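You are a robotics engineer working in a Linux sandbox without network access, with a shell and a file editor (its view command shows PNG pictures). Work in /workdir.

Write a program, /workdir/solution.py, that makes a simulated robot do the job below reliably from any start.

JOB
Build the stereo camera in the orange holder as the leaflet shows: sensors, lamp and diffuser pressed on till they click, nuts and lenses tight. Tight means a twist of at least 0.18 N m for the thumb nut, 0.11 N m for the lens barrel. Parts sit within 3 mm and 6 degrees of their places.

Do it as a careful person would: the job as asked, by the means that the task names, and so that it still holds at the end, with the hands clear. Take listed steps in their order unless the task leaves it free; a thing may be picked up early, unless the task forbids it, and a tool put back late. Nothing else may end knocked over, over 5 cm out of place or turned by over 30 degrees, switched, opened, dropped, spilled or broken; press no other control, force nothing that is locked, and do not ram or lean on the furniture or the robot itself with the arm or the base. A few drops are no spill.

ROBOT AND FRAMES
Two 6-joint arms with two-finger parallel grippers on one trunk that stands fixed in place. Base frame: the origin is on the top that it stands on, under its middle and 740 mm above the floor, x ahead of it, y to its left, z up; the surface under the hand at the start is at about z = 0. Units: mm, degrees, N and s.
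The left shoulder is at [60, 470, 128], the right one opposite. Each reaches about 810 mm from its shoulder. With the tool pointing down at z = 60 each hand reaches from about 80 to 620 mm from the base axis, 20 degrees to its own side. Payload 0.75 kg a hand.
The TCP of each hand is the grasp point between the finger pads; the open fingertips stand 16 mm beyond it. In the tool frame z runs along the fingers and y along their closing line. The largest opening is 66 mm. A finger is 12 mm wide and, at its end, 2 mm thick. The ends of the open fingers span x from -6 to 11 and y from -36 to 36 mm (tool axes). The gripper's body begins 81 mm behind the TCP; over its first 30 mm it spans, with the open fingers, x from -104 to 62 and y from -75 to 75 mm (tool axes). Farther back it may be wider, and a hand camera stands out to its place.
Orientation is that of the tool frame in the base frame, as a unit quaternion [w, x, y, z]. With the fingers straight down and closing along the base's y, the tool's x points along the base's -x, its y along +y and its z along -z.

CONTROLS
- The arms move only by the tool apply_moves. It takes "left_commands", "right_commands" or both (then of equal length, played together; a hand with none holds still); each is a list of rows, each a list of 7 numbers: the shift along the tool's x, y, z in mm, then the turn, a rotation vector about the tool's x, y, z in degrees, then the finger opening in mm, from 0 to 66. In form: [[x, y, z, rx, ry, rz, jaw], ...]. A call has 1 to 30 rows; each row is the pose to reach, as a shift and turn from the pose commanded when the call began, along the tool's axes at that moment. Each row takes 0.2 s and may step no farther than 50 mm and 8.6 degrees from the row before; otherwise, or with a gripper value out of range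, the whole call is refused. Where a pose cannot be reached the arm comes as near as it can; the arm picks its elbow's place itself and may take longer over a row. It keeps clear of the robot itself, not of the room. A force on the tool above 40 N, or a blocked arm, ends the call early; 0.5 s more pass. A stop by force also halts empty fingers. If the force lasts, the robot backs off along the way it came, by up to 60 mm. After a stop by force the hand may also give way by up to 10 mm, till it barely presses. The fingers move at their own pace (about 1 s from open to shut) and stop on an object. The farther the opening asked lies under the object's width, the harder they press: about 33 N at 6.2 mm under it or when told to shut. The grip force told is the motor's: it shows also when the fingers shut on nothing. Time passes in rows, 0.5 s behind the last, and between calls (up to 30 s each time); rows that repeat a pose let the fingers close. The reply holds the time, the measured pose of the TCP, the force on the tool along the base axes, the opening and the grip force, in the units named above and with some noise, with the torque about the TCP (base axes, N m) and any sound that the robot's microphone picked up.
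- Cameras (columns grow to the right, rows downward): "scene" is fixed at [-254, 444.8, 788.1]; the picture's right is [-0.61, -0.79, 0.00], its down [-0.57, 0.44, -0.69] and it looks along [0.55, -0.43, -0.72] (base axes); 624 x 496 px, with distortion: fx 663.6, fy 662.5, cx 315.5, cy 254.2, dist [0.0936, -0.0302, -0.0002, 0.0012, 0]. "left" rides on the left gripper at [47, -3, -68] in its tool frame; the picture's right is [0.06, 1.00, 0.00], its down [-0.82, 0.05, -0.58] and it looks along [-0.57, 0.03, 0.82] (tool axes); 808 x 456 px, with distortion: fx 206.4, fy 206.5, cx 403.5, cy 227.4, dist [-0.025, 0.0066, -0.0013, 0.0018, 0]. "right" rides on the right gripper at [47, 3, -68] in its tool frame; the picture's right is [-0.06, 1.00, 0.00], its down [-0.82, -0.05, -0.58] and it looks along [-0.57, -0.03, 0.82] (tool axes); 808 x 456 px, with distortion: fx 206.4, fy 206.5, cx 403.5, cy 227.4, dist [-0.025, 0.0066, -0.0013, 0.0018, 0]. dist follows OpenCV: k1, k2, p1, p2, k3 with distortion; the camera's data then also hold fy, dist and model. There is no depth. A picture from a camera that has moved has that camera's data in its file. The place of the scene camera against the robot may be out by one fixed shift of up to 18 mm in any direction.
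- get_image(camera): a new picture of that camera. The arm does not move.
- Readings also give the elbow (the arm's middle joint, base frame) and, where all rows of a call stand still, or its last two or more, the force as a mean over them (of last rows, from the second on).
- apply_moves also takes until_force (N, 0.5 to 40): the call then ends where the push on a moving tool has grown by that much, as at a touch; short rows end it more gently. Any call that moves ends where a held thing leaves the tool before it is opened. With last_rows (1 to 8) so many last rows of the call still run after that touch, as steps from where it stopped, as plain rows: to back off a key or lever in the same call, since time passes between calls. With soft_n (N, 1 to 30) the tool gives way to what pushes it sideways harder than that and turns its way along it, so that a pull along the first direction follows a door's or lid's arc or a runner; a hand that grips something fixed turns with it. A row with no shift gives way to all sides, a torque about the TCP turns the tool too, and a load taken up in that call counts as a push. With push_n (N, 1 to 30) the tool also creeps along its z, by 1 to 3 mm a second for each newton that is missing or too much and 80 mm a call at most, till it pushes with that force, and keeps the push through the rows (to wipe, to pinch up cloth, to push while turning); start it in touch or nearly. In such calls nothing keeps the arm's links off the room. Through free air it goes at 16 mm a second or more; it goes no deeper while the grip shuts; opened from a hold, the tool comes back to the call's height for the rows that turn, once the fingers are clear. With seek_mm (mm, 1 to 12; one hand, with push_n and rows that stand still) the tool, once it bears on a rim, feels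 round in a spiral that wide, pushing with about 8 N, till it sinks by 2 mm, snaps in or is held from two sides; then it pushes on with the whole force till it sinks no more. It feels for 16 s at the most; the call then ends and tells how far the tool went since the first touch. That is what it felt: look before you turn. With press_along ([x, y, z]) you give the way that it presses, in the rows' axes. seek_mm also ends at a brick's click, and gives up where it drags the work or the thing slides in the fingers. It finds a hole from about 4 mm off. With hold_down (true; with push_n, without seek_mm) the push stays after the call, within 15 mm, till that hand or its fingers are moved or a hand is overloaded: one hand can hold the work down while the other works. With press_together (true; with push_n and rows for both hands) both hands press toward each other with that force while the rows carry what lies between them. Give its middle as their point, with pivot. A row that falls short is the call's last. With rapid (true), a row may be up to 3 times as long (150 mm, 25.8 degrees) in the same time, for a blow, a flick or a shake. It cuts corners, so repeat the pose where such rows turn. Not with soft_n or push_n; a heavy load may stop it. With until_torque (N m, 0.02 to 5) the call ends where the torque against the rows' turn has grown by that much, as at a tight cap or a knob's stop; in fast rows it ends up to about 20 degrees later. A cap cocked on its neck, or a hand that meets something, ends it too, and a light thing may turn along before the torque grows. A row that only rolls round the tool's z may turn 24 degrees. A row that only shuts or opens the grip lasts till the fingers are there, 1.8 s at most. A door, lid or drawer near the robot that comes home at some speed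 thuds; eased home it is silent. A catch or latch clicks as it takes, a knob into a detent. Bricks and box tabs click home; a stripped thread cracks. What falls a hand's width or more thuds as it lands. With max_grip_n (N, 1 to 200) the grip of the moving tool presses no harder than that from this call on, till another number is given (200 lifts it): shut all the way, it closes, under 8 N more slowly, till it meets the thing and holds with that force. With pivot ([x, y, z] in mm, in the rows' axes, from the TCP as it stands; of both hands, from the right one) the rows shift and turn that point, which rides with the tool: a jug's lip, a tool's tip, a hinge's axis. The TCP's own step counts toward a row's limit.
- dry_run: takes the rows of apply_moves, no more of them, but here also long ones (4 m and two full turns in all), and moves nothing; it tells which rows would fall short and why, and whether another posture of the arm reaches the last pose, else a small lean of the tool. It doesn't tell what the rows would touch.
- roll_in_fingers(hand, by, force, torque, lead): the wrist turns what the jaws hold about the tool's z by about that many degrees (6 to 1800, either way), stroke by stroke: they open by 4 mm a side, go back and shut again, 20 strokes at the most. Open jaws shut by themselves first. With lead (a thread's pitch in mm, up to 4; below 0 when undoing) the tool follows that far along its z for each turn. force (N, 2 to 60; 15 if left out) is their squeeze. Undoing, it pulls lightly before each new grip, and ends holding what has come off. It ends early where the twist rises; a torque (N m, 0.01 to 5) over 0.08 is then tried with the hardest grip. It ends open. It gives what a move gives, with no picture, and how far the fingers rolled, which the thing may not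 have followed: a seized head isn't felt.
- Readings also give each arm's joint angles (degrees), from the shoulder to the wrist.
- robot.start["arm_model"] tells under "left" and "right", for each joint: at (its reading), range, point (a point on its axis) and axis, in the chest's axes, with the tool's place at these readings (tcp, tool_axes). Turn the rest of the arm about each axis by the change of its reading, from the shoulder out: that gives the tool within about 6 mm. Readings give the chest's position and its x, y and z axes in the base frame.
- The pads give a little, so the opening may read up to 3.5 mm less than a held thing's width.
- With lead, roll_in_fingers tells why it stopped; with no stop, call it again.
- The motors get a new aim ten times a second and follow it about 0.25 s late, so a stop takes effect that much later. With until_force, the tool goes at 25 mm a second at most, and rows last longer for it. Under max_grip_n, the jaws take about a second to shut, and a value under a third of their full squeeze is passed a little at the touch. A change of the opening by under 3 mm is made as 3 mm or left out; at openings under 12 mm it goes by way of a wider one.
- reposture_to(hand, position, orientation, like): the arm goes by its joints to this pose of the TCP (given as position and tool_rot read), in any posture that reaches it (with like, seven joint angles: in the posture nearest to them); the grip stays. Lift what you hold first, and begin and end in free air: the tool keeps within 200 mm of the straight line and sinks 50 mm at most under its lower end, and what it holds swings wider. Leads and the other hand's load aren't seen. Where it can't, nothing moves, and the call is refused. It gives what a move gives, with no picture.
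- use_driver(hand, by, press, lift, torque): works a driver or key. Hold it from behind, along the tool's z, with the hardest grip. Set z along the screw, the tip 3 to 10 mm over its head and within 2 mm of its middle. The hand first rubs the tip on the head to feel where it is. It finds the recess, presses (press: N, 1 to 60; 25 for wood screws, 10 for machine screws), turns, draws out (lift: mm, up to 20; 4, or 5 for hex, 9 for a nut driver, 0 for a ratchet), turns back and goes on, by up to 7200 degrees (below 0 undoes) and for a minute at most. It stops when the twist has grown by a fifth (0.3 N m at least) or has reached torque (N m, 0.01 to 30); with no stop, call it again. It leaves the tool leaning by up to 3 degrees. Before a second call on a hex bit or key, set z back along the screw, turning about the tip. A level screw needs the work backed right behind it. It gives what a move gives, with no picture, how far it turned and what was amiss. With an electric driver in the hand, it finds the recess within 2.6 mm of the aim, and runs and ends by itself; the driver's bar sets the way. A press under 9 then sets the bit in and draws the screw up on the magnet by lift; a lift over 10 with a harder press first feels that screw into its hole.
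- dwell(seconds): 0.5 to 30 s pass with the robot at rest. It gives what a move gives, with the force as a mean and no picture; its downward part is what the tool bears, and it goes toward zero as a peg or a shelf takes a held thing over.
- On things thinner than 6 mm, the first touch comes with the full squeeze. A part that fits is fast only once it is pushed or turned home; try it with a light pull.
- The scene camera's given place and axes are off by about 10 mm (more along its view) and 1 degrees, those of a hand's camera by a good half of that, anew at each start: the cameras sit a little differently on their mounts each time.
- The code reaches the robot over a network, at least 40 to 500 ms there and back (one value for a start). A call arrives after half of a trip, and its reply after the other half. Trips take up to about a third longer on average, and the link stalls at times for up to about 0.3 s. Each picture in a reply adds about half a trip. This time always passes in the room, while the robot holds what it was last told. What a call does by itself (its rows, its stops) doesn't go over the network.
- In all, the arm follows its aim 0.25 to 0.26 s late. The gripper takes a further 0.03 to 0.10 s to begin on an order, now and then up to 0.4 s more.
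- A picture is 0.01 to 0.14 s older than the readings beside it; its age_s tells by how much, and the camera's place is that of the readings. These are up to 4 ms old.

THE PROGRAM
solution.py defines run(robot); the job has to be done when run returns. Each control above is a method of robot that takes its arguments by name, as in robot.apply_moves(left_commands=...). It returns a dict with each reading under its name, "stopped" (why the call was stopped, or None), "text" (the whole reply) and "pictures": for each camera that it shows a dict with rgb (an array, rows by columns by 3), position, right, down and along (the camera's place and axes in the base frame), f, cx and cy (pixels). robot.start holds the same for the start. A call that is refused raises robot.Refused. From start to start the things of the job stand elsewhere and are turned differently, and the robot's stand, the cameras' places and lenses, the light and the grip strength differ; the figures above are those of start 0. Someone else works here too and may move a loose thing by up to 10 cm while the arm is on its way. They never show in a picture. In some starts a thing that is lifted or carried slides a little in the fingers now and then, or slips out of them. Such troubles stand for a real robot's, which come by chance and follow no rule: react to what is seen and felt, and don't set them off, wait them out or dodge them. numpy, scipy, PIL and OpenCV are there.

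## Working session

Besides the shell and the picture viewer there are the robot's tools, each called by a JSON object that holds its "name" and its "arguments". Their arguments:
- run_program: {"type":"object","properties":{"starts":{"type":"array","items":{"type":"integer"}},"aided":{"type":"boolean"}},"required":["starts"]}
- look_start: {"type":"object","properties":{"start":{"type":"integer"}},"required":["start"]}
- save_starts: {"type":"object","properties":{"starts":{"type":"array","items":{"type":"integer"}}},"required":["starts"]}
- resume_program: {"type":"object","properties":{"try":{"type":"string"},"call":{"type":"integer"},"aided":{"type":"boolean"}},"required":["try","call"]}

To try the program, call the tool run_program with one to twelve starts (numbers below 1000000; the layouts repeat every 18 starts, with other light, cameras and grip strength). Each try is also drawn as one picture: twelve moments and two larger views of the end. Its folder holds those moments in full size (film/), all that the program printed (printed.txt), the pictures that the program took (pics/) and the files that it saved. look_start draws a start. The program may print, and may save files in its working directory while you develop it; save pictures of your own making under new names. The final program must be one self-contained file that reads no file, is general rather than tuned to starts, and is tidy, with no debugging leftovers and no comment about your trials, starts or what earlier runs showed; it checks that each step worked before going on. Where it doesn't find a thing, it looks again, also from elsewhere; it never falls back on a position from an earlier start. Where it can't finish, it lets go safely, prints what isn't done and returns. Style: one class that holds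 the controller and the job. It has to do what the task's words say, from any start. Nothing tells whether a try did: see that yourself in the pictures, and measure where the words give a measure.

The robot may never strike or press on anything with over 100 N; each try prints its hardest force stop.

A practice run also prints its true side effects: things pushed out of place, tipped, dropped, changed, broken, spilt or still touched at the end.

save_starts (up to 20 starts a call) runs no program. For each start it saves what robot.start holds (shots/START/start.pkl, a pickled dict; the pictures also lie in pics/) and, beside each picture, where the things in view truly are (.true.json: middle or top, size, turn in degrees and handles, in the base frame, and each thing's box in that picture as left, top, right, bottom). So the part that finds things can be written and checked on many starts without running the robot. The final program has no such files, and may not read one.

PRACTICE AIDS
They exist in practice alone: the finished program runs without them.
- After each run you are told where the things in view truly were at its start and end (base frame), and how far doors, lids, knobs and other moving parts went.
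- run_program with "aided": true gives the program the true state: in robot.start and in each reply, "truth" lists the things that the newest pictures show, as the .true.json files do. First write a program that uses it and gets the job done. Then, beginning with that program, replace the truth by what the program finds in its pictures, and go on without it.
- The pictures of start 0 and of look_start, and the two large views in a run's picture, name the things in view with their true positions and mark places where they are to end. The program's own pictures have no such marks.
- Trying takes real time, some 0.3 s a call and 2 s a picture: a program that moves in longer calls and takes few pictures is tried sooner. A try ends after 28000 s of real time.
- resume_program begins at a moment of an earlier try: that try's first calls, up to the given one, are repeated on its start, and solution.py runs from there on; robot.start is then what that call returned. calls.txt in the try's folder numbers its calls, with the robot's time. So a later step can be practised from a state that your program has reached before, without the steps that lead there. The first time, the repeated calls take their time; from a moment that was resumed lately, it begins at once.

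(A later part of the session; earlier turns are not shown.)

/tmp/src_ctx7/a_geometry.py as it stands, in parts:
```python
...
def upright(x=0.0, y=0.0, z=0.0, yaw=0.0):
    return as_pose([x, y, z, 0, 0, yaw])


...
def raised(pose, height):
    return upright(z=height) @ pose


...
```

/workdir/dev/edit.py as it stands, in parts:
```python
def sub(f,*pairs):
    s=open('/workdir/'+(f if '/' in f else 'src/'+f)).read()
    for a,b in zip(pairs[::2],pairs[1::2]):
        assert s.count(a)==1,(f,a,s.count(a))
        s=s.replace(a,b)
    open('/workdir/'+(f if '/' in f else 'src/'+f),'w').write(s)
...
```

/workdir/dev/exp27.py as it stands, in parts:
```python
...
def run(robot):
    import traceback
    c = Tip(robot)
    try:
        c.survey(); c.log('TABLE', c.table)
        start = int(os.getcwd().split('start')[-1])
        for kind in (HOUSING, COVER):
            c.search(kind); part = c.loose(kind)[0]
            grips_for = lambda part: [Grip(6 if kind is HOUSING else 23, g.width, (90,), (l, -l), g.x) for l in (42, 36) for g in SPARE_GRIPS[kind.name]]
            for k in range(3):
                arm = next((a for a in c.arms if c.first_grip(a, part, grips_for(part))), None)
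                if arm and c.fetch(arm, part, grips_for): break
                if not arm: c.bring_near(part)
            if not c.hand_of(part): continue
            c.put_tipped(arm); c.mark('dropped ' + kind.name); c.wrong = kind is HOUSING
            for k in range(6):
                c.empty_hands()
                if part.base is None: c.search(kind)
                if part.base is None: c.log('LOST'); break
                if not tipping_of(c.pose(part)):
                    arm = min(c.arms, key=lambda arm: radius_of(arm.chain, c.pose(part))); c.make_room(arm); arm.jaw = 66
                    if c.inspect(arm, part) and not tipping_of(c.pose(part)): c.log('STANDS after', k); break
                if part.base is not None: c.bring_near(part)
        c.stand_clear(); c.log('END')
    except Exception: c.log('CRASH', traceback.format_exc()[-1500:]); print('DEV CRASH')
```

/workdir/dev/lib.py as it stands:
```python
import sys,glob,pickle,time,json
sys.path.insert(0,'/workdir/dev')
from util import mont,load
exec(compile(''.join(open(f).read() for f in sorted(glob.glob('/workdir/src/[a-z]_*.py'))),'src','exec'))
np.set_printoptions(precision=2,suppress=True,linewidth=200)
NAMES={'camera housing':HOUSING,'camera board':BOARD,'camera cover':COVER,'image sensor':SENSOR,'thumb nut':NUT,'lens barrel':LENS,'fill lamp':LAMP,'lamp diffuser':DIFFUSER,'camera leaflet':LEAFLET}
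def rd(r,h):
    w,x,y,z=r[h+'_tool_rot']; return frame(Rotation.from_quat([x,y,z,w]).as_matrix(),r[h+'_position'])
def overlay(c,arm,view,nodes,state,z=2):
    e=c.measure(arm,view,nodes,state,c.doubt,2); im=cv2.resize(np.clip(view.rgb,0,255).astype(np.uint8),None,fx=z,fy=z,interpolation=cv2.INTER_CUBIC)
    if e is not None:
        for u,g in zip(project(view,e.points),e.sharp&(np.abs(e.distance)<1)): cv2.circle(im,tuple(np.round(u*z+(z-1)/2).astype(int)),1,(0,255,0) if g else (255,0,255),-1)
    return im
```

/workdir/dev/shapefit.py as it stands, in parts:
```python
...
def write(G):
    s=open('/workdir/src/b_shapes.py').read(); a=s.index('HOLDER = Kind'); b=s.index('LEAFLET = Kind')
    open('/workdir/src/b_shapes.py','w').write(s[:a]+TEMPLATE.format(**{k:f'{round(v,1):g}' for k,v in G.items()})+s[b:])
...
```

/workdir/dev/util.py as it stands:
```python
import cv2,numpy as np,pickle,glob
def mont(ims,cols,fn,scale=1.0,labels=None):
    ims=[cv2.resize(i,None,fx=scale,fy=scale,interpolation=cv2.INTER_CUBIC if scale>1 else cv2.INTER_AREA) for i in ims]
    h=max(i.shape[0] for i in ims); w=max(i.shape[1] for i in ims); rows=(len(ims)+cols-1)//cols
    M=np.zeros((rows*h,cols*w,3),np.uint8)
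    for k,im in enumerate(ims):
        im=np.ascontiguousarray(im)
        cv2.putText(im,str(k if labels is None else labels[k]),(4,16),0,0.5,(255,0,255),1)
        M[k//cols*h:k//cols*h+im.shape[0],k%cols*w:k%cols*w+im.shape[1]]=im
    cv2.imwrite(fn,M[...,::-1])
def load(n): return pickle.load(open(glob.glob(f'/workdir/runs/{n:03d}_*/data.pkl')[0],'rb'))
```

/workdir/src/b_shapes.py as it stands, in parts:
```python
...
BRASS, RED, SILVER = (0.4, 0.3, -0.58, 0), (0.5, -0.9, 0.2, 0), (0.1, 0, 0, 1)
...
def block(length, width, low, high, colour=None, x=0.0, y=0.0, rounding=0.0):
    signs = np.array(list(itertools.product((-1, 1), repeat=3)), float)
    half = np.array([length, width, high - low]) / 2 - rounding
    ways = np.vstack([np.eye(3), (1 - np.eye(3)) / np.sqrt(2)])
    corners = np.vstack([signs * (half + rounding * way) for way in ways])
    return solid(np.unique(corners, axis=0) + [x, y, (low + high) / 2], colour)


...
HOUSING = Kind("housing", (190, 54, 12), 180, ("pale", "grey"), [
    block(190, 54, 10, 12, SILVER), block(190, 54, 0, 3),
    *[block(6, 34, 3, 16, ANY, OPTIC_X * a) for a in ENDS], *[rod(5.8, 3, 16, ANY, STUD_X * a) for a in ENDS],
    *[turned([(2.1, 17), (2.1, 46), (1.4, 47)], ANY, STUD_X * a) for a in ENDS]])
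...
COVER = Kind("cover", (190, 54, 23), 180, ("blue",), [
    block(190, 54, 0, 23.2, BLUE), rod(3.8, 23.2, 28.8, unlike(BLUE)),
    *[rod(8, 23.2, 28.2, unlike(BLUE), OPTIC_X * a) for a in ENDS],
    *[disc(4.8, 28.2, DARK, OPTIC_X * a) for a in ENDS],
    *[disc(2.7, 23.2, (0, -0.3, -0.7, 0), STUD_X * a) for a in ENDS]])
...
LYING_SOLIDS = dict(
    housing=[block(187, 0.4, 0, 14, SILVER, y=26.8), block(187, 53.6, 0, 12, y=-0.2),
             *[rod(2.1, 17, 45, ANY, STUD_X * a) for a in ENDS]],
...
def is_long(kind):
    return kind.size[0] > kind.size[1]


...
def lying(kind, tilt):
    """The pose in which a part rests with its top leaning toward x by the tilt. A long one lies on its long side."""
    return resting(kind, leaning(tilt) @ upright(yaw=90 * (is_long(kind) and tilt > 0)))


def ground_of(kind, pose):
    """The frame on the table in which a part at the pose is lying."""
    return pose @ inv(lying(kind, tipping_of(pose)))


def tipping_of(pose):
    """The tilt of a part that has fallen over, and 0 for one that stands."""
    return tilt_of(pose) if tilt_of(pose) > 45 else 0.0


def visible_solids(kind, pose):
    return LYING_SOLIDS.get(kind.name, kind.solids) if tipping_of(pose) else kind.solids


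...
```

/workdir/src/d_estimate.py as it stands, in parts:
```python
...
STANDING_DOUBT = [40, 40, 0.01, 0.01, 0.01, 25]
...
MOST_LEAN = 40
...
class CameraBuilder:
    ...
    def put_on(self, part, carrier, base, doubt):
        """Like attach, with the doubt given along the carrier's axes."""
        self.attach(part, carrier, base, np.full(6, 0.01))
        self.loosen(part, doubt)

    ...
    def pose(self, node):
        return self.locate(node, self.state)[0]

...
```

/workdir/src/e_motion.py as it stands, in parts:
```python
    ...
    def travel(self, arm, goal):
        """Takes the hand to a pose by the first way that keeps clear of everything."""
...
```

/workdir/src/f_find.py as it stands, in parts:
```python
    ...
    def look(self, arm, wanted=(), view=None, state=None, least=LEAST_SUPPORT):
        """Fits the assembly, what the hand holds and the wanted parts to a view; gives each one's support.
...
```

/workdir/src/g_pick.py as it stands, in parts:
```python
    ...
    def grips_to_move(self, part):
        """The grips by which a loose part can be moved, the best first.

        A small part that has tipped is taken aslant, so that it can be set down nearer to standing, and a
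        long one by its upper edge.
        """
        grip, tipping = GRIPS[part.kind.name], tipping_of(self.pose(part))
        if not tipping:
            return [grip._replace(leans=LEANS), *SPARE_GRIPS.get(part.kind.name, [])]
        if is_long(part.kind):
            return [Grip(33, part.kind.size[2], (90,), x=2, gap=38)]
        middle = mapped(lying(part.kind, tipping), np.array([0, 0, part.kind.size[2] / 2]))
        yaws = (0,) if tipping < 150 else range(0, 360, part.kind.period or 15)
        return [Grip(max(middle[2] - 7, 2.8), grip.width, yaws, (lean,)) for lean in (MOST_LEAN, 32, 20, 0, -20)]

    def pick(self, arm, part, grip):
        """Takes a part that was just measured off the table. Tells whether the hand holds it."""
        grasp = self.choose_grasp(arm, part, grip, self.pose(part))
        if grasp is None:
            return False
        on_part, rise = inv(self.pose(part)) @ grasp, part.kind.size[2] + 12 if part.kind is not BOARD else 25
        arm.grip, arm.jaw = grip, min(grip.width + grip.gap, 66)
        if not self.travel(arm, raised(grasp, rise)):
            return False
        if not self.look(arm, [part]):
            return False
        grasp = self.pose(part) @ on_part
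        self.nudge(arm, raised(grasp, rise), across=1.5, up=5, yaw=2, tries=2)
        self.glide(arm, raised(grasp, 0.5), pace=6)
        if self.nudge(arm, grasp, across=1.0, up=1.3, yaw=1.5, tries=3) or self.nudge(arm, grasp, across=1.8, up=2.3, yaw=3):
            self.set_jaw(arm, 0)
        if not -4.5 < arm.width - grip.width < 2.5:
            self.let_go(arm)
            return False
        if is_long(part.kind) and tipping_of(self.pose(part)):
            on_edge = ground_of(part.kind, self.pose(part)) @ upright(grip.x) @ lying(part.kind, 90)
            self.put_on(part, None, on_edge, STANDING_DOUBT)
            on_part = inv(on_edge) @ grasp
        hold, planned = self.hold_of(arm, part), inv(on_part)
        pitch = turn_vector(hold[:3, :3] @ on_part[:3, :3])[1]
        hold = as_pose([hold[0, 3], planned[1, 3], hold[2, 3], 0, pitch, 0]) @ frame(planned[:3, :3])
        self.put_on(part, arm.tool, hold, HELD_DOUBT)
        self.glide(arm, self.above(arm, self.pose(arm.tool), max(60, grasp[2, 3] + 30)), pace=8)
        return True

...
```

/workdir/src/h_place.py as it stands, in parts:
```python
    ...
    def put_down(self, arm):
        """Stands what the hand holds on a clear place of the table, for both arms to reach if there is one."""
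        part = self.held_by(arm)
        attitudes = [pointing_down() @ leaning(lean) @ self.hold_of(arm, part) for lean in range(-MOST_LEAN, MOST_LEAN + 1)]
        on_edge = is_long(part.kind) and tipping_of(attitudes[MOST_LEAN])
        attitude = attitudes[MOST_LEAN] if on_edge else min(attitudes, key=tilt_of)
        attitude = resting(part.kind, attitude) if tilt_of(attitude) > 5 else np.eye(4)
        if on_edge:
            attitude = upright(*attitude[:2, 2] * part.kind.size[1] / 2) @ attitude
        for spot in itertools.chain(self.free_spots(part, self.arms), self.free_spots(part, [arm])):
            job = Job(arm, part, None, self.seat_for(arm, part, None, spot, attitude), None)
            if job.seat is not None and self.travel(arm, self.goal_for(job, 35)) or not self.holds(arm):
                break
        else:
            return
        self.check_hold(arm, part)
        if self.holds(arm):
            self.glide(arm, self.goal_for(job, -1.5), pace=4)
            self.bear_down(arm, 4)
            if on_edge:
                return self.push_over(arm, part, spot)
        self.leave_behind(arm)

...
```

{"name": "run_program", "arguments": {"starts": [72,75,78,80], "aided": true}}

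```text
start 72: the program ran to its end; ended at 398 s after 160 calls; force stops 0; side effects: none; picture: runs/041_start72/film.png
truly, at the start (base frame, mm): camera housing middle [132.0, 188.0, 24.0], turned -130.0 degrees; camera board middle [311.0, 212.0, 8.0], turned -56.0 degrees; camera cover middle [376.0, -246.0, 15.0], turned -85.0 degrees; image sensor middle [412.0, 130.0, 7.0], turned 37.0 degrees; thumb nut middle [227.0, -75.0, 6.0], turned -1.0 degrees; lens barrel middle [178.0, -365.0, 14.0], turned 51.0 degrees; image sensor middle [462.0, 266.0, 7.0], turned 33.0 degrees; thumb nut middle [227.0, -468.0, 6.0], turned -120.0 degrees; lens barrel middle [415.0, -78.0, 14.0], turned -175.0 degrees; fill lamp middle [462.0, -1.0, 11.0], turned 164.0 degrees; lamp diffuser middle [206.0, -128.0, 8.0], turned -179.0 degrees; camera leaflet middle [589.0, -20.0, 133.0], turned -90.0 degrees
truly, at the end (base frame, mm): camera housing middle [187.0, -3.0, 24.0], turned 60.0 degrees; camera board middle [311.0, 212.0, 8.0], turned -56.0 degrees; camera cover middle [395.0, -242.0, 15.0], turned -80.0 degrees; image sensor middle [412.0, 130.0, 7.0], turned 37.0 degrees; thumb nut middle [238.0, -82.0, 6.0], turned 0.0 degrees; lens barrel middle [178.0, -365.0, 14.0], turned 51.0 degrees; image sensor middle [462.0, 266.0, 7.0], turned 33.0 degrees; thumb nut middle [227.0, -468.0, 6.0], turned -120.0 degrees; lens barrel middle [415.0, -78.0, 14.0], turned -175.0 degrees; fill lamp middle [462.0, -1.0, 11.0], turned 164.0 degrees; lamp diffuser middle [206.0, -128.0, 8.0], turned -179.0 degrees

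start 75: the program ran to its end; ended at 319 s after 120 calls; force stops 0; side effects: none; picture: runs/041_start75/film.png
truly, at the start (base frame, mm): camera housing middle [200.0, 130.0, 24.0], turned 120.0 degrees; camera board middle [407.0, 347.0, 8.0], turned 76.0 degrees; camera cover middle [568.0, -343.0, 15.0], turned 161.0 degrees; image sensor middle [309.0, -12.0, 7.0], turned -111.0 degrees; thumb nut middle [195.0, -48.0, 6.0], turned 89.0 degrees; lens barrel middle [390.0, -172.0, 14.0], turned 3.0 degrees; image sensor middle [557.0, 274.0, 7.0], turned -71.0 degrees; thumb nut middle [332.0, -137.0, 6.0], turned -129.0 degrees; lens barrel middle [155.0, -314.0, 14.0], turned -89.0 degrees; fill lamp middle [315.0, -404.0, 11.0], turned 146.0 degrees; lamp diffuser middle [361.0, -287.0, 8.0], turned 33.0 degrees; camera leaflet middle [639.0, -20.0, 133.0], turned -90.0 degrees
truly, at the end (base frame, mm): camera housing middle [143.0, 81.0, 16.0], turned -149.0 degrees; camera board middle [407.0, 347.0, 8.0], turned 76.0 degrees; camera cover middle [569.0, -341.0, 15.0], turned 162.0 degrees; image sensor middle [309.0, -12.0, 7.0], turned -111.0 degrees; thumb nut middle [195.0, -48.0, 6.0], turned 89.0 degrees; lens barrel middle [390.0, -172.0, 14.0], turned 3.0 degrees; image sensor middle [557.0, 274.0, 7.0], turned -71.0 degrees; thumb nut middle [332.0, -137.0, 6.0], turned -129.0 degrees; lens barrel middle [155.0, -314.0, 14.0], turned -89.0 degrees; fill lamp middle [315.0, -404.0, 11.0], turned 146.0 degrees; lamp diffuser middle [361.0, -287.0, 8.0], turned 33.0 degrees

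start 78: the program ran to its end; ended at 315 s after 112 calls; force stops 0; side effects: none; picture: runs/041_start78/film.png
truly, at the start (base frame, mm): camera housing middle [96.0, 197.0, 24.0], turned 67.0 degrees; camera board middle [312.0, 215.0, 8.0], turned -123.0 degrees; camera cover middle [497.0, -325.0, 15.0], turned 175.0 degrees; image sensor middle [504.0, 268.0, 7.0], turned -157.0 degrees; thumb nut middle [423.0, 8.0, 6.0], turned -178.0 degrees; lens barrel middle [237.0, -223.0, 14.0], turned 4.0 degrees; image sensor middle [529.0, 357.0, 7.0], turned -120.0 degrees; thumb nut middle [300.0, -338.0, 6.0], turned -153.0 degrees; lens barrel middle [445.0, -398.0, 14.0], turned -80.0 degrees; fill lamp middle [275.0, -129.0, 11.0], turned 85.0 degrees; lamp diffuser middle [271.0, -172.0, 8.0], turned 3.0 degrees; camera leaflet middle [570.0, -8.0, 133.0], turned -91.0 degrees
truly, at the end (base frame, mm): camera housing middle [240.0, -31.0, 16.0], turned 63.0 degrees; camera board middle [312.0, 215.0, 8.0], turned -123.0 degrees; camera cover middle [496.0, -317.0, 15.0], turned 179.0 degrees; thumb nut middle [423.0, 8.0, 6.0], turned -178.0 degrees; lens barrel middle [237.0, -223.0, 14.0], turned 4.0 degrees; image sensor middle [529.0, 357.0, 7.0], turned -120.0 degrees; thumb nut middle [300.0, -338.0, 6.0], turned -153.0 degrees; lens barrel middle [445.0, -398.0, 14.0], turned -80.0 degrees; fill lamp middle [275.0, -129.0, 11.0], turned 85.0 degrees; lamp diffuser middle [271.0, -172.0, 8.0], turned 3.0 degrees

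start 80: the program ran to its end; ended at 237 s after 101 calls; force stops 0; side effects: none; picture: runs/041_start80/film.png
truly, at the start (base frame, mm): camera housing middle [186.0, 291.0, 24.0], turned -11.0 degrees; camera board middle [403.0, 432.0, 8.0], turned 8.0 degrees; camera cover middle [535.0, -363.0, 15.0], turned -63.0 degrees; image sensor middle [281.0, 202.0, 7.0], turned 30.0 degrees; thumb nut middle [437.0, -181.0, 6.0], turned -22.0 degrees; lens barrel middle [465.0, -23.0, 14.0], turned -139.0 degrees; image sensor middle [327.0, 70.0, 7.0], turned 141.0 degrees; thumb nut middle [333.0, -360.0, 6.0], turned 91.0 degrees; lens barrel middle [317.0, -157.0, 14.0], turned -80.0 degrees; fill lamp middle [335.0, -66.0, 11.0], turned 151.0 degrees; lamp diffuser middle [209.0, -177.0, 8.0], turned 106.0 degrees; camera leaflet middle [614.0, 7.0, 133.0], turned -86.0 degrees
truly, at the end (base frame, mm): camera housing middle [248.0, -35.0, 16.0], turned -119.0 degrees; camera board middle [403.0, 432.0, 8.0], turned 8.0 degrees; camera cover middle [168.0, 21.0, 15.0], turned -119.0 degrees; image sensor middle [281.0, 202.0, 7.0], turned 30.0 degrees; thumb nut middle [437.0, -181.0, 6.0], turned -22.0 degrees; lens barrel middle [465.0, -23.0, 14.0], turned -139.0 degrees; image sensor middle [327.0, 70.0, 7.0], turned 141.0 degrees; thumb nut middle [333.0, -360.0, 6.0], turned 91.0 degrees; lens barrel middle [317.0, -157.0, 14.0], turned -80.0 degrees; fill lamp middle [335.0, -66.0, 11.0], turned 151.0 degrees; lamp diffuser middle [209.0, -177.0, 8.0], turned 106.0 degrees; camera leaflet middle [614.0, 7.0, 133.0], turned -86.0 degrees
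DEV CRASH
```

```bash
cd /workdir; for s in 72 75 78 80; do echo == $s; grep  "SEEN\|WRONG\|MARK\|pick\|put_down\|CRASH\|STANDS" runs/041_start$s/log.txt | cut -c1-130 | head -24; done; tail -12 runs/041_start80/log.txt
```

```text
== 72
17 44s SEEN housing 0 to -160 [129. 189.] sup 0.91 true [(0, [132.0, 188.0, 24.0], -130.0)]
24 60s pick l housing [-36.  -12.7  19.7  33.   33.  -85.6] grip6/2 -> True F[ 2. -3. -3.] w5.4 g30.2
33 82s MARK dropped housing
36 96s SEEN housing 90 to -30 [157.  34.] sup 0.91 true [(90, [180.0, 21.0, 27.0], 60.0)]
39 106s SEEN housing 90 to -30 [158.  34.] sup 0.75 true [(90, [180.0, 21.0, 27.0], 60.0)]
46 126s pick l housing [  2.3  21.7   6.  -90.   -0.    0. ] grip12/1 -> True F[-0.  1. -3.] w9.7 g29.5
51 136s WRONG way
55 147s put_down l -> None F[ 3. -5.  1.] w48.6 g0.2
58 158s SEEN housing 90 to -30 [215. -21.] sup 0.91 true [(90, [238.0, -34.0, 27.0], 60.0)]
62 166s SEEN not housing true [(90, [238.0, -34.0, 27.0], 60.0)]
66 174s SEEN housing 90 to -30 [215. -21.] sup 0.94 true [(90, [238.0, -34.0, 27.0], 60.0)]
68 178s SEEN housing 90 to -30 [215. -21.] sup 0.92 true [(90, [238.0, -34.0, 27.0], 60.0)]
75 193s pick r housing [  3.1  22.6   6.  -90.    0.   -0. ] grip12/1 -> True F[ 3.  8. -0.] w10.0 g30.4
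84 212s put_down r -> None F[ 0.  3. -1.] w48.9 g0.1
87 222s SEEN housing 0 to -174 [184.  -2.] sup 0.85 true [(0, [187.0, -3.0, 24.0], 60.0)]
87 222s STANDS after 3
90 232s SEEN cover 0 to 144 [ 374. -244.] sup 0.97 true [(0, [376.0, -246.0, 15.0], -85.0)]
98 254s pick r cover [ 374.5 -243.8   -0.    -0.     0.    94.8] grip16/2 -> False F[-1. -2. -1.] w28.9 g0.0
101 259s SEEN cover 0 to 97 [ 398. -238.] sup 0.97 true [(0, [400.0, -240.0, 15.0], -79.0)]
108 275s pick r cover [ 397.6 -238.5   -0.    -0.     0.   100.8] grip16/2 -> False F[ 5.  3. -1.] w28.9 g0.0
111 280s SEEN cover 0 to 90 [ 388. -240.] sup 0.83 true [(0, [390.0, -241.0, 15.0], -83.0)]
117 293s pick r cover [-36.   11.8  37.8 -32.9  32.9  85.6] grip16/2 -> True F[1. 1. 1.] w0.0 g23.5
127 319s MARK dropped cover
131 331s SEEN not cover true [(0, [395.0, -242.0, 15.0], -80.0)]
== 75
17 42s SEEN housing 0 to -161 [202. 131.] sup 0.94 true [(0, [200.0, 130.0, 24.0], 120.0)]
23 56s pick l housing [-36.    8.8  23.5 -32.8 -32.8 -85.6] grip6/2 -> True F[-0.  1. -3.] w5.4 g33.7
33 85s MARK dropped housing
36 95s SEEN housing 90 to 150 [171.  27.] sup 0.62 true [(90, [150.0, 37.0, 27.0], -119.0)]
38 98s SEEN housing 90 to 150 [171.  27.] sup 0.69 true [(90, [150.0, 37.0, 27.0], -119.0)]
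43 113s pick l housing [ -3.4  22.3   6.    0.1 127.2 127.2] grip12/1 -> True F[ 1. -7. -1.] w10.2 g33.1
48 124s WRONG way
52 133s put_down l -> None F[ 2. -6.  2.] w49.3 g0.2
55 141s SEEN housing 127 to 121 [155.  65.] sup 0.63 true [(127, [143.0, 81.0, 16.0], -149.0)]
57 145s SEEN housing 127 to 121 [154.  65.] sup 0.75 true [(127, [143.0, 81.0, 16.0], -149.0)]
60 154s pick l housing [ 154.2   65.5   29.4   39.6 -144.7  -72.2] grip12/1 -> False F[ 0. -5.  0.] w50.0 g0.1
63 162s SEEN housing 127 to 121 [154.  66.] sup 0.69 true [(127, [143.0, 81.0, 16.0], -149.0)]
66 172s pick l housing [ 154.2   65.8   29.4   39.6 -144.7  -72.1] grip12/1 -> False F[-0.  3. -3.] w50.0 g0.0
69 180s SEEN housing 127 to 121 [154.  66.] sup 0.73 true [(127, [143.0, 81.0, 16.0], -149.0)]
72 190s pick l housing [ 153.9   65.8   29.4   39.6 -144.7  -72.1] grip12/1 -> False F[-0.  0. -1.] w50.0 g0.0
75 198s SEEN housing 127 to 120 [154.  66.] sup 0.71 true [(127, [143.0, 81.0, 16.0], -149.0)]
78 208s pick l housing [ 154.3   65.9   29.4   39.5 -144.8  -72.2] grip12/1 -> False F[ 1. -2. -2.] w50.0 g0.0
81 216s SEEN housing 127 to 121 [154.  65.] sup 0.72 true [(127, [143.0, 81.0, 16.0], -149.0)]
84 225s pick l housing [ 154.2   65.4   29.4   39.7 -144.6  -72.1] grip12/1 -> False F[ 1. -6.  0.] w50.0 g0.0
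87 236s SEEN cover 0 to 161 [ 570. -344.] sup 0.99 true [(0, [568.0, -343.0, 15.0], 161.0)]
93 251s pick r cover [-36.   13.2  37.5 -32.7  32.7  85.6] grip16/2 -> True F[-5. -0. -2.] w0.0 g26.2
104 282s MARK dropped cover
106 288s SEEN not cover true [(0, [569.0, -341.0, 15.0], 162.0)]
116 310s SEEN cover 0 to -176 [ 571. -342.] sup 0.84 true [(0, [569.0, -341.0, 15.0], 162.0)]
== 78
17 48s SEEN housing 0 to 63 [ 92. 193.] sup 0.88 true [(0, [96.0, 197.0, 24.0], 67.0)]
25 68s pick l housing [-36.    8.6  24.5 -32.9 -32.9 -85.6] grip6/2 -> True F[-0. -2. -1.] w5.2 g29.4
34 94s MARK dropped housing
37 105s SEEN housing 127 to 0 [236.   1.] sup 0.86 true [(90, [201.0, 4.0, 27.0], 90.0)]
40 117s SEEN housing 90 to -1 [176.   2.] sup 0.8 true [(90, [201.0, 4.0, 27.0], 90.0)]
45 132s pick l housing [  -2.4   22.3    6.     0.1 -127.2 -127.2] grip12/1 -> True F[ 0.  5. -4.] w10.1 g30.2
50 145s WRONG way
54 155s put_down l -> None F[-2.  8. -2.] w49.0 g0.1
59 172s SEEN not housing true [(118, [236.0, -30.0, 19.0], 61.0)]
63 182s SEEN housing 127 to -29 [215. -22.] sup 0.62 true [(118, [236.0, -30.0, 19.0], 61.0)]
65 187s pick r housing [215.1 -21.7  29.4 112.8  65.9  32.9] grip12/1 -> False F[4. 6. 1.] w50.0 g0.0
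67 191s SEEN housing 127 to 150 [250. -43.] sup 0.64 true [(118, [236.0, -30.0, 19.0], 61.0)]
69 196s pick r housing [ 249.9  -43.1   29.4   71.3 -122.2  -60.9] grip12/1 -> False F[-3. -6. -1.] w50.0 g0.0
73 204s SEEN housing 90 to -29 [225. -30.] sup 0.6 true [(118, [236.0, -30.0, 19.0], 61.0)]
75 210s pick r housing [225.1 -29.6  27.   80.7  47.4  47.4] grip12/1 -> False F[-0.  1. -1.] w50.0 g0.0
79 218s SEEN housing 90 to -29 [225. -30.] sup 0.57 true [(118, [236.0, -30.0, 19.0], 61.0)]
81 224s pick r housing [225.1 -29.6  27.   80.7  47.2  47.2] grip12/1 -> False F[-0.  1.  0.] w50.0 g0.1
83 231s SEEN cover 0 to -12 [ 494. -328.] sup 0.8 true [(0, [497.0, -325.0, 15.0], 175.0)]
89 246s pick r cover [-36.    8.4  41.9 -32.6 -32.6 -85.6] grip16/2 -> True F[ 1. -0. -0.] w0.0 g23.3
100 280s MARK dropped cover
103 289s SEEN not cover true [(0, [496.0, -317.0, 15.0], 179.0)]
108 304s SEEN cover 0 to -2 [ 494. -320.] sup 0.8 true [(0, [496.0, -317.0, 15.0], 179.0)]
108 304s STANDS after 1
== 80
17 40s SEEN housing 0 to -149 [181. 289.] sup 0.89 true [(0, [186.0, 291.0, 24.0], -11.0)]
23 55s pick l housing [-36.   13.3  19.9 -32.8  32.8  85.6] grip6/2 -> True F[ 2. -8. -2.] w5.4 g33.3
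32 76s MARK dropped housing
34 79s SEEN housing 90 to 0 [176.   1.] sup 0.67 true [(90, [204.0, 2.0, 27.0], -90.0)]
36 82s SEEN housing 90 to 0 [176.   1.] sup 0.68 true [(90, [204.0, 2.0, 27.0], -90.0)]
44 105s pick l housing [ -3.8  22.9   6.    0.3 127.2 127.2] grip12/1 -> True F[ 2. -4. -2.] w10.2 g33.7
49 116s WRONG way
53 125s put_down l -> None F[-1.  2. -1.] w49.1 g0.2
56 135s SEEN housing 127 to -1 [277. -49.] sup 0.7 true [(127, [248.0, -35.0, 16.0], -119.0)]
60 143s SEEN housing 127 to -1 [278. -51.] sup 0.6 true [(127, [248.0, -35.0, 16.0], -119.0)]
62 150s pick r housing [278.  -51.4  29.4  96.   94.8  47.3] grip12/1 -> False F[ 0.  3. -0.] w50.0 g0.0
64 153s SEEN housing 127 to -30 [227. -29.] sup 0.75 true [(127, [248.0, -35.0, 16.0], -119.0)]
66 159s pick r housing [226.9 -29.2  29.4 113.1  65.1  32.5] grip12/1 -> False F[-3. -7. -3.] w50.0 g0.1
68 161s SEEN housing 127 to -29 [226. -29.] sup 0.61 true [(127, [248.0, -35.0, 16.0], -119.0)]
70 165s pick r housing [226.2 -28.6  29.4 112.8  65.8  32.8] grip12/1 -> False F[-1. -2. -2.] w50.0 g0.1
72 168s SEEN housing 127 to -30 [227. -29.] sup 0.65 true [(127, [248.0, -35.0, 16.0], -119.0)]
74 172s pick r housing [226.6 -28.5  29.4 113.   65.4  32.6] grip12/1 -> False F[-1. -3. -1.] w50.0 g0.2
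76 174s SEEN housing 127 to -30 [227. -29.] sup 0.57 true [(127, [248.0, -35.0, 16.0], -119.0)]
78 178s pick r housing [226.7 -28.7  29.4 113.   65.3  32.6] grip12/1 -> False F[ 0.  2. -1.] w50.0 g0.1
80 185s SEEN cover 0 to 174 [ 529. -367.] sup 0.87 true [(0, [535.0, -363.0, 15.0], -63.0)]
85 197s pick r cover [ 2.5 -0.  22.5  0.   0.1 -0. ] grip54/9 -> True F[-0. -1. -3.] w53.4 g32.9
93 217s put_down r -> None F[-0. -2. -1.] w66.0 g0.1
96 226s SEEN cover 0 to 135 [166.  17.] sup 0.97 true [(0, [171.0, 18.0, 15.0], -120.0)]
101 237s pick l cover [ 36.  -12.3  37.   32.9  32.9 -85.6] grip16/2 -> True F[-2.  4.  0.] w0.0 g26.0
101 237s CRASH Traceback (most recent call last):
  File "solution.py", line 1835, in run
    c.put_tipped(arm); c.mark('dropped ' + kind.name); c.wrong = kind is HOUSING
    ~~~~~~~~~~~~^^^^^
  File "solution.py", line 1807, in put_tipped
    s.glide(arm, s.goal_for(job, -1.5), pace=4); s.bear_down(arm, 3)
                 ~~~~~~~~~~^^^^^^^^^^^
  File "solution.py", line 1337, in goal_for
    return raised(self.pose(job.carrier) @ job.seat, rise) @ inv(self.hold_of(job.arm, job.part))
                  ~~~~~~~~~~~~~~~~~~~~~~~^~~~~~~~~~
ValueError: matmul: Input operand 1 does not have enough dimensions (has 0, gufunc core with signature (n?,k),(k,m?)->(n?,m?) requires 1)
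```

```bash
cd /workdir; grep -B4 "pick . housing.*False" runs/041_start{75,80}/log.txt | grep "fit\|pick" | cut -c1-150 | head -24; cat dev/show.py | head -30; cat dev/replay.py
```

```text
runs/041_start75/log.txt-60 154s   fit l 0.52 d [-0.1 -0.  -0.  -0.1  0.1  0. ] hold:0.94 hous:0.24
runs/041_start75/log.txt:60 154s pick l housing [ 154.2   65.5   29.4   39.6 -144.7  -72.2] grip12/1 -> False F[ 0. -5.  0.] w50.0 g0.1
runs/041_start75/log.txt-66 172s   fit l 0.50 d [ 0.   0.1  0.1 -0.1 -0.   0. ] hold:0.91 hous:0.24
runs/041_start75/log.txt:66 172s pick l housing [ 154.2   65.8   29.4   39.6 -144.7  -72.1] grip12/1 -> False F[-0.  3. -3.] w50.0 g0.0
runs/041_start75/log.txt-72 190s   fit l 0.50 d [-0. -0.  0. -0.  0.  0.] hold:0.91 hous:0.24
runs/041_start75/log.txt:72 190s pick l housing [ 153.9   65.8   29.4   39.6 -144.7  -72.1] grip12/1 -> False F[-0.  0. -1.] w50.0 g0.0
runs/041_start75/log.txt-78 208s   fit l 0.51 d [-0.  -0.1 -0.  -0.1  0.   0. ] hold:0.90 hous:0.24
runs/041_start75/log.txt:78 208s pick l housing [ 154.3   65.9   29.4   39.5 -144.8  -72.2] grip12/1 -> False F[ 1. -2. -2.] w50.0 g0.0
runs/041_start75/log.txt-84 225s   fit l 0.50 d [ 0.1 -0.2 -0.  -0.   0.  -0. ] hold:0.92 hous:0.23
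runs/041_start75/log.txt:84 225s pick l housing [ 154.2   65.4   29.4   39.7 -144.6  -72.1] grip12/1 -> False F[ 1. -6.  0.] w50.0 g0.0
runs/041_start80/log.txt-62 150s   fit r 0.58 d [-0.2 -0.3 -0.3 -0.2 -0.1  0. ] hold:0.87 hous:0.02
runs/041_start80/log.txt:62 150s pick r housing [278.  -51.4  29.4  96.   94.8  47.3] grip12/1 -> False F[ 0.  3. -0.] w50.0 g0.0
runs/041_start80/log.txt-66 159s   fit r 0.63 d [-0.1 -0.4 -0.2 -0.2  0.  -0. ] hold:0.90 hous:0.14
runs/041_start80/log.txt:66 159s pick r housing [226.9 -29.2  29.4 113.1  65.1  32.5] grip12/1 -> False F[-3. -7. -3.] w50.0 g0.1
runs/041_start80/log.txt-70 165s   fit r 0.72 d [-0.1 -0.6 -0.2 -0.1  0.  -0. ] hold:0.90 hous:0.38
runs/041_start80/log.txt:70 165s pick r housing [226.2 -28.6  29.4 112.8  65.8  32.8] grip12/1 -> False F[-1. -2. -2.] w50.0 g0.1
runs/041_start80/log.txt-74 172s   fit r 0.72 d [ 0.  -0.4 -0.1 -0.   0.  -0. ] hold:0.90 hous:0.38
runs/041_start80/log.txt:74 172s pick r housing [226.6 -28.5  29.4 113.   65.4  32.6] grip12/1 -> False F[-1. -3. -1.] w50.0 g0.2
runs/041_start80/log.txt-78 178s   fit r 0.76 d [ 0.3 -0.3 -0.1 -0.1  0.  -0. ] hold:0.94 hous:0.41
runs/041_start80/log.txt:78 178s pick r housing [226.7 -28.7  29.4 113.   65.3  32.6] grip12/1 -> False F[ 0.  2. -1.] w50.0 g0.1
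import sys,pickle,glob,cv2,numpy as np
from util import mont
# show.py run x0,y0,w,h zoom cols n1 n2 ...
d=glob.glob(f'/workdir/runs/{sys.argv[1]}*')[0]; x,y,w,h=map(int,sys.argv[2].split(',')); z=float(sys.argv[3]); ims=[]; L=[]
for n in sys.argv[5:]:
    dd=d
    if ':' in n: dd=glob.glob(f'/workdir/runs/{n.split(":")[0]}*')[0]; n=n.split(':')[1]
    r=pickle.load(open(f'{dd}/fit{int(n.rstrip("r")):04d}.pkl','rb')); im=cv2.resize(r['rgb'][y:y+h,x:x+w],None,fx=z,fy=z,interpolation=cv2.INTER_CUBIC)
    if r['dots'] and not n.endswith('r'):
        for u,g in zip(*r['dots']): cv2.circle(im,tuple(np.round((u-[x,y])*z+(z-1)/2).astype(int)),1,(0,255,0) if g else (255,0,255),-1)
    ims.append(im); L.append(n)
mont(ims,int(sys.argv[4]),'/workdir/v/a.png',labels=L)
import sys; sys.path.insert(0,'/workdir/dev')
from lib import *
exec(open('/workdir/dev/wrap.py').read().split('class Spy')[0])
def restore(path):
    S=Up(open('/workdir/runs/'+path,'rb')).load(); c=CameraBuilder.__new__(CameraBuilder); c.__dict__.update(S); return c
def record(run,n):
    r=pickle.load(open(f'/workdir/runs/{run}/fit{n:04d}.pkl','rb')); f,cc,d,cov=r['view']
    r['v']=View(r['rgb'].astype(np.float32),f,cc,d,np.unpackbits(cov)[:r['rgb'][...,0].size].reshape(r['rgb'].shape[:2])); return r
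def fade(c,arm,joints):
    arm.joints=joints; g=globals(); mv=g['make_view']; g['make_view']=lambda *a:None
    CameraBuilder.view_of.__globals__['make_view']=lambda *a:None; c.view_of(arm,None); CameraBuilder.view_of.__globals__['make_view']=mv; g['make_view']=mv
```

```bash
cd /workdir/dev; python3 show.py 041_start75 154,0,500,456 0.9 3 55 57 60 041_start80:64 041_start80:66 041_start80:70
```

```text
(no output)
```

View /workdir/v/a.png

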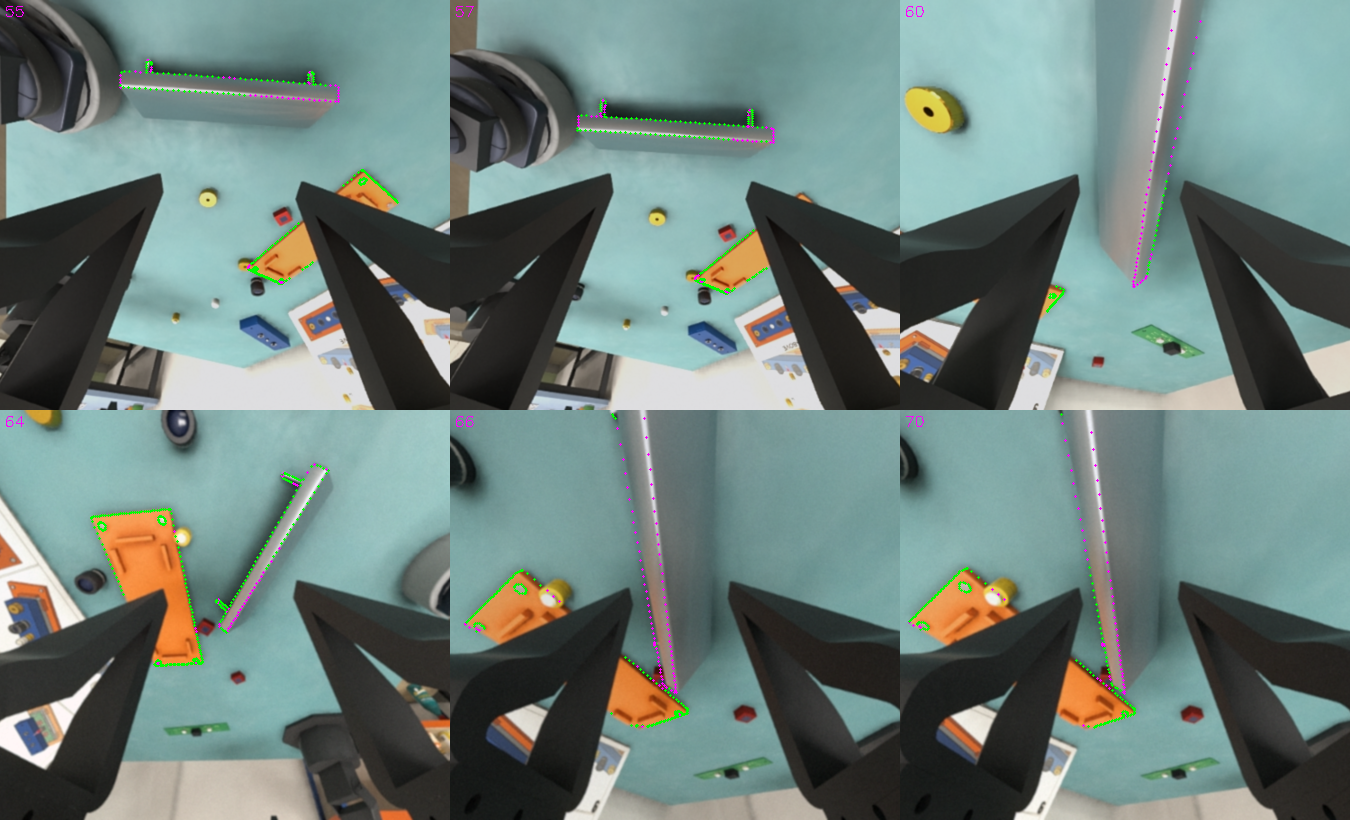

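```bash
cd /workdir; cat > /tmp/e1.py <<'E'
import sys; sys.path.insert(0,'/workdir/dev')
from edit import *
sub('b_shapes.py','block(187, 0.4, 0, 14, SILVER, y=26.8)','block(187, 0.4, 0, 14, (0.6, 0, 0, 0.6), y=26.8)',
'''def visible_solids''','''def is_on_edge(kind, pose):
    return is_long(kind) and tipping_of(pose) > 0


def visible_solids''')
sub('g_pick.py','x=2, gap=38','x=(tipping - 90) / 4, gap=38',
'''        arm.grip, arm.jaw = grip, min(grip.width + grip.gap, 66)
        if not self.travel(arm, raised(grasp, rise)):
            return False
        if not self.look(arm, [part]):
            return False
''','''        on_edge = is_on_edge(part.kind, self.pose(part))
        arm.grip, arm.jaw = grip, min(grip.width + grip.gap, 66)
        if not self.travel(arm, raised(grasp, rise)) or not self.look(arm, [] if on_edge else [part]):
            return False
''',
'''        if is_long(part.kind) and tipping_of(self.pose(part)):
            on_edge = ground_of(part.kind, self.pose(part)) @ upright(grip.x) @ lying(part.kind, 90)
            self.put_on(part, None, on_edge, STANDING_DOUBT)
            on_part = inv(on_edge) @ grasp
''','''        if on_edge:
            pinched = ground_of(part.kind, self.pose(part)) @ upright(grip.x) @ lying(part.kind, 90)
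            self.put_on(part, None, pinched, STANDING_DOUBT)
            on_part = inv(pinched) @ grasp
''')
sub('h_place.py','on_edge = is_long(part.kind) and tipping_of(attitudes[MOST_LEAN])','on_edge = is_on_edge(part.kind, attitudes[MOST_LEAN])')
sub('dev/exp27.py','for kind in (HOUSING, COVER):','for kind in (HOUSING,):')
E
python3 /tmp/e1.py; ./build.sh dev/wrap.py dev/exp27.py; cd dev; python3 t6.py
```

```text
77 47  [(127, [182.0, 18.0], -90.0)] 0.2s
77 49  [(127, [182.0, 18.0], -90.0)] 0.2s
77 53 0.65 n25 -> sup 0.64 t127 to 0 [240.  14.] [(127, [182.0, 18.0], -90.0)] 1.0s
77 55 0.70 n25 -> sup 0.84 t127 to -0 [180.  18.] [(127, [182.0, 18.0], -90.0)] 1.1s
77 65 0.64 n25 -> sup 0.72 t127 to 180 [185.  21.] [(127, [182.0, 18.0], -90.0)] 1.1s
77 73 0.53 n25 -> sup 0.63 t127 to 0 [239.  11.] [(127, [182.0, 18.0], -90.0)] 1.2s
77 90 0.75 n25 -> sup 0.66 t127 to 180 [185.  19.] [(127, [182.0, 18.0], -90.0)] 1.1s
77 92 0.70 n25 -> sup 0.89 t127 to -0 [181.  17.] [(127, [182.0, 18.0], -90.0)] 1.2s
77 108 0.87 n25 -> sup 0.49 t127 to -179 [187.  18.] [(127, [182.0, 18.0], -90.0)] 1.4s
72 34 0.71 n25 -> sup 0.80 t90 to -29 [182.  19.] [(90, [182.0, 19.0], 60.0)] 1.1s
72 37 0.74 n25 -> sup 0.73 t127 to -29 [161.  28.] [(90, [182.0, 19.0], 60.0)] 1.2s
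72 39 0.66 n25 -> sup 0.77 t127 to -30 [163.  26.] [(90, [182.0, 19.0], 60.0)] 1.2s
72 41  [(90, [182.0, 19.0], 60.0)] 0.2s
72 57 0.78 n25 -> sup 0.69 t127 to -30 [483.  25.] [(90, [182.0, 19.0], 60.0)] 1.1s
72 59  [(90, [182.0, 19.0], 60.0)] 0.2s
72 65 0.72 n25 -> sup 0.82 t127 to -30 [163.  28.] [(90, [182.0, 19.0], 60.0)] 1.7s
75 44 0.74 n25 -> sup 0.80 t90 to 151 [152.  36.] [(90, [151.0, 37.0], -120.0)] 1.5s
75 47 0.82 n25 -> sup 0.74 t90 to 150 [154.  38.] [(90, [151.0, 37.0], -120.0)] 1.7s
75 51 0.78 n25 -> sup 0.68 t90 to 150 [153.  38.] [(90, [151.0, 37.0], -120.0)] 1.6s
75 53 0.69 n25 -> sup 0.80 t90 to 150 [152.  38.] [(90, [151.0, 37.0], -120.0)] 1.2s
78 38 0.90 n25 -> sup 0.87 t90 to -0 [196.   1.] [(90, [200.0, 5.0], 90.0)] 1.1s
78 41 0.87 n25 -> sup 0.81 t90 to -0 [197.   2.] [(90, [200.0, 5.0], 90.0)] 1.5s
78 60 0.85 n25 -> sup 0.51 t127 to -30 [232. -31.] [(116, [240.0, -31.0], 60.0)] 1.4s
78 66 0.78 n25 -> sup 0.78 t127 to 150 [239. -32.] [(116, [240.0, -31.0], 60.0)] 1.3s
78 68 0.82 n25 -> sup 0.77 t127 to -30 [233. -31.] [(116, [240.0, -31.0], 60.0)] 1.5s
78 72 0.74 n25 -> sup 0.89 t127 to -30 [234. -29.] [(116, [240.0, -31.0], 60.0)] 1.3s
80 34 0.79 n25 -> sup 0.80 t90 to -1 [199.   0.] [(90, [204.0, 2.0], -90.0)] 0.9s
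72 32 0.97 n25 -> sup 0.56 t0 to -93 [184.  -5.] [(0, [180.0, -3.0], 176.0)] 1.5s
72 34 0.97 n25 -> sup 0.81 t0 to 156 [178.  -2.] [(0, [180.0, -3.0], 176.0)] 1.5s
72 49 0.94 n25 -> sup 0.84 t0 to -94 [180.  -1.] [(0, [182.0, -1.0], -120.0)] 1.5s
73 36 0.99 n25 -> sup 0.87 t0 to -97 [154. -18.] [(0, [150.0, -17.0], -93.0)] 1.4sTraceback (most recent call last):
  File "/workdir/dev/t6.py", line 17, in <module>
    mont(ims,3,'/workdir/v/a.png',0.7,labs)
    ~~~~^^^^^^^^^^^^^^^^^^^^^^^^^^^^^^^^^^^
  File "/workdir/dev/util.py", line 4, in mont
    h=max(i.shape[0] for i in ims); w=max(i.shape[1] for i in ims); rows=(len(ims)+cols-1)//cols
ValueError: max() iterable argument is empty
```

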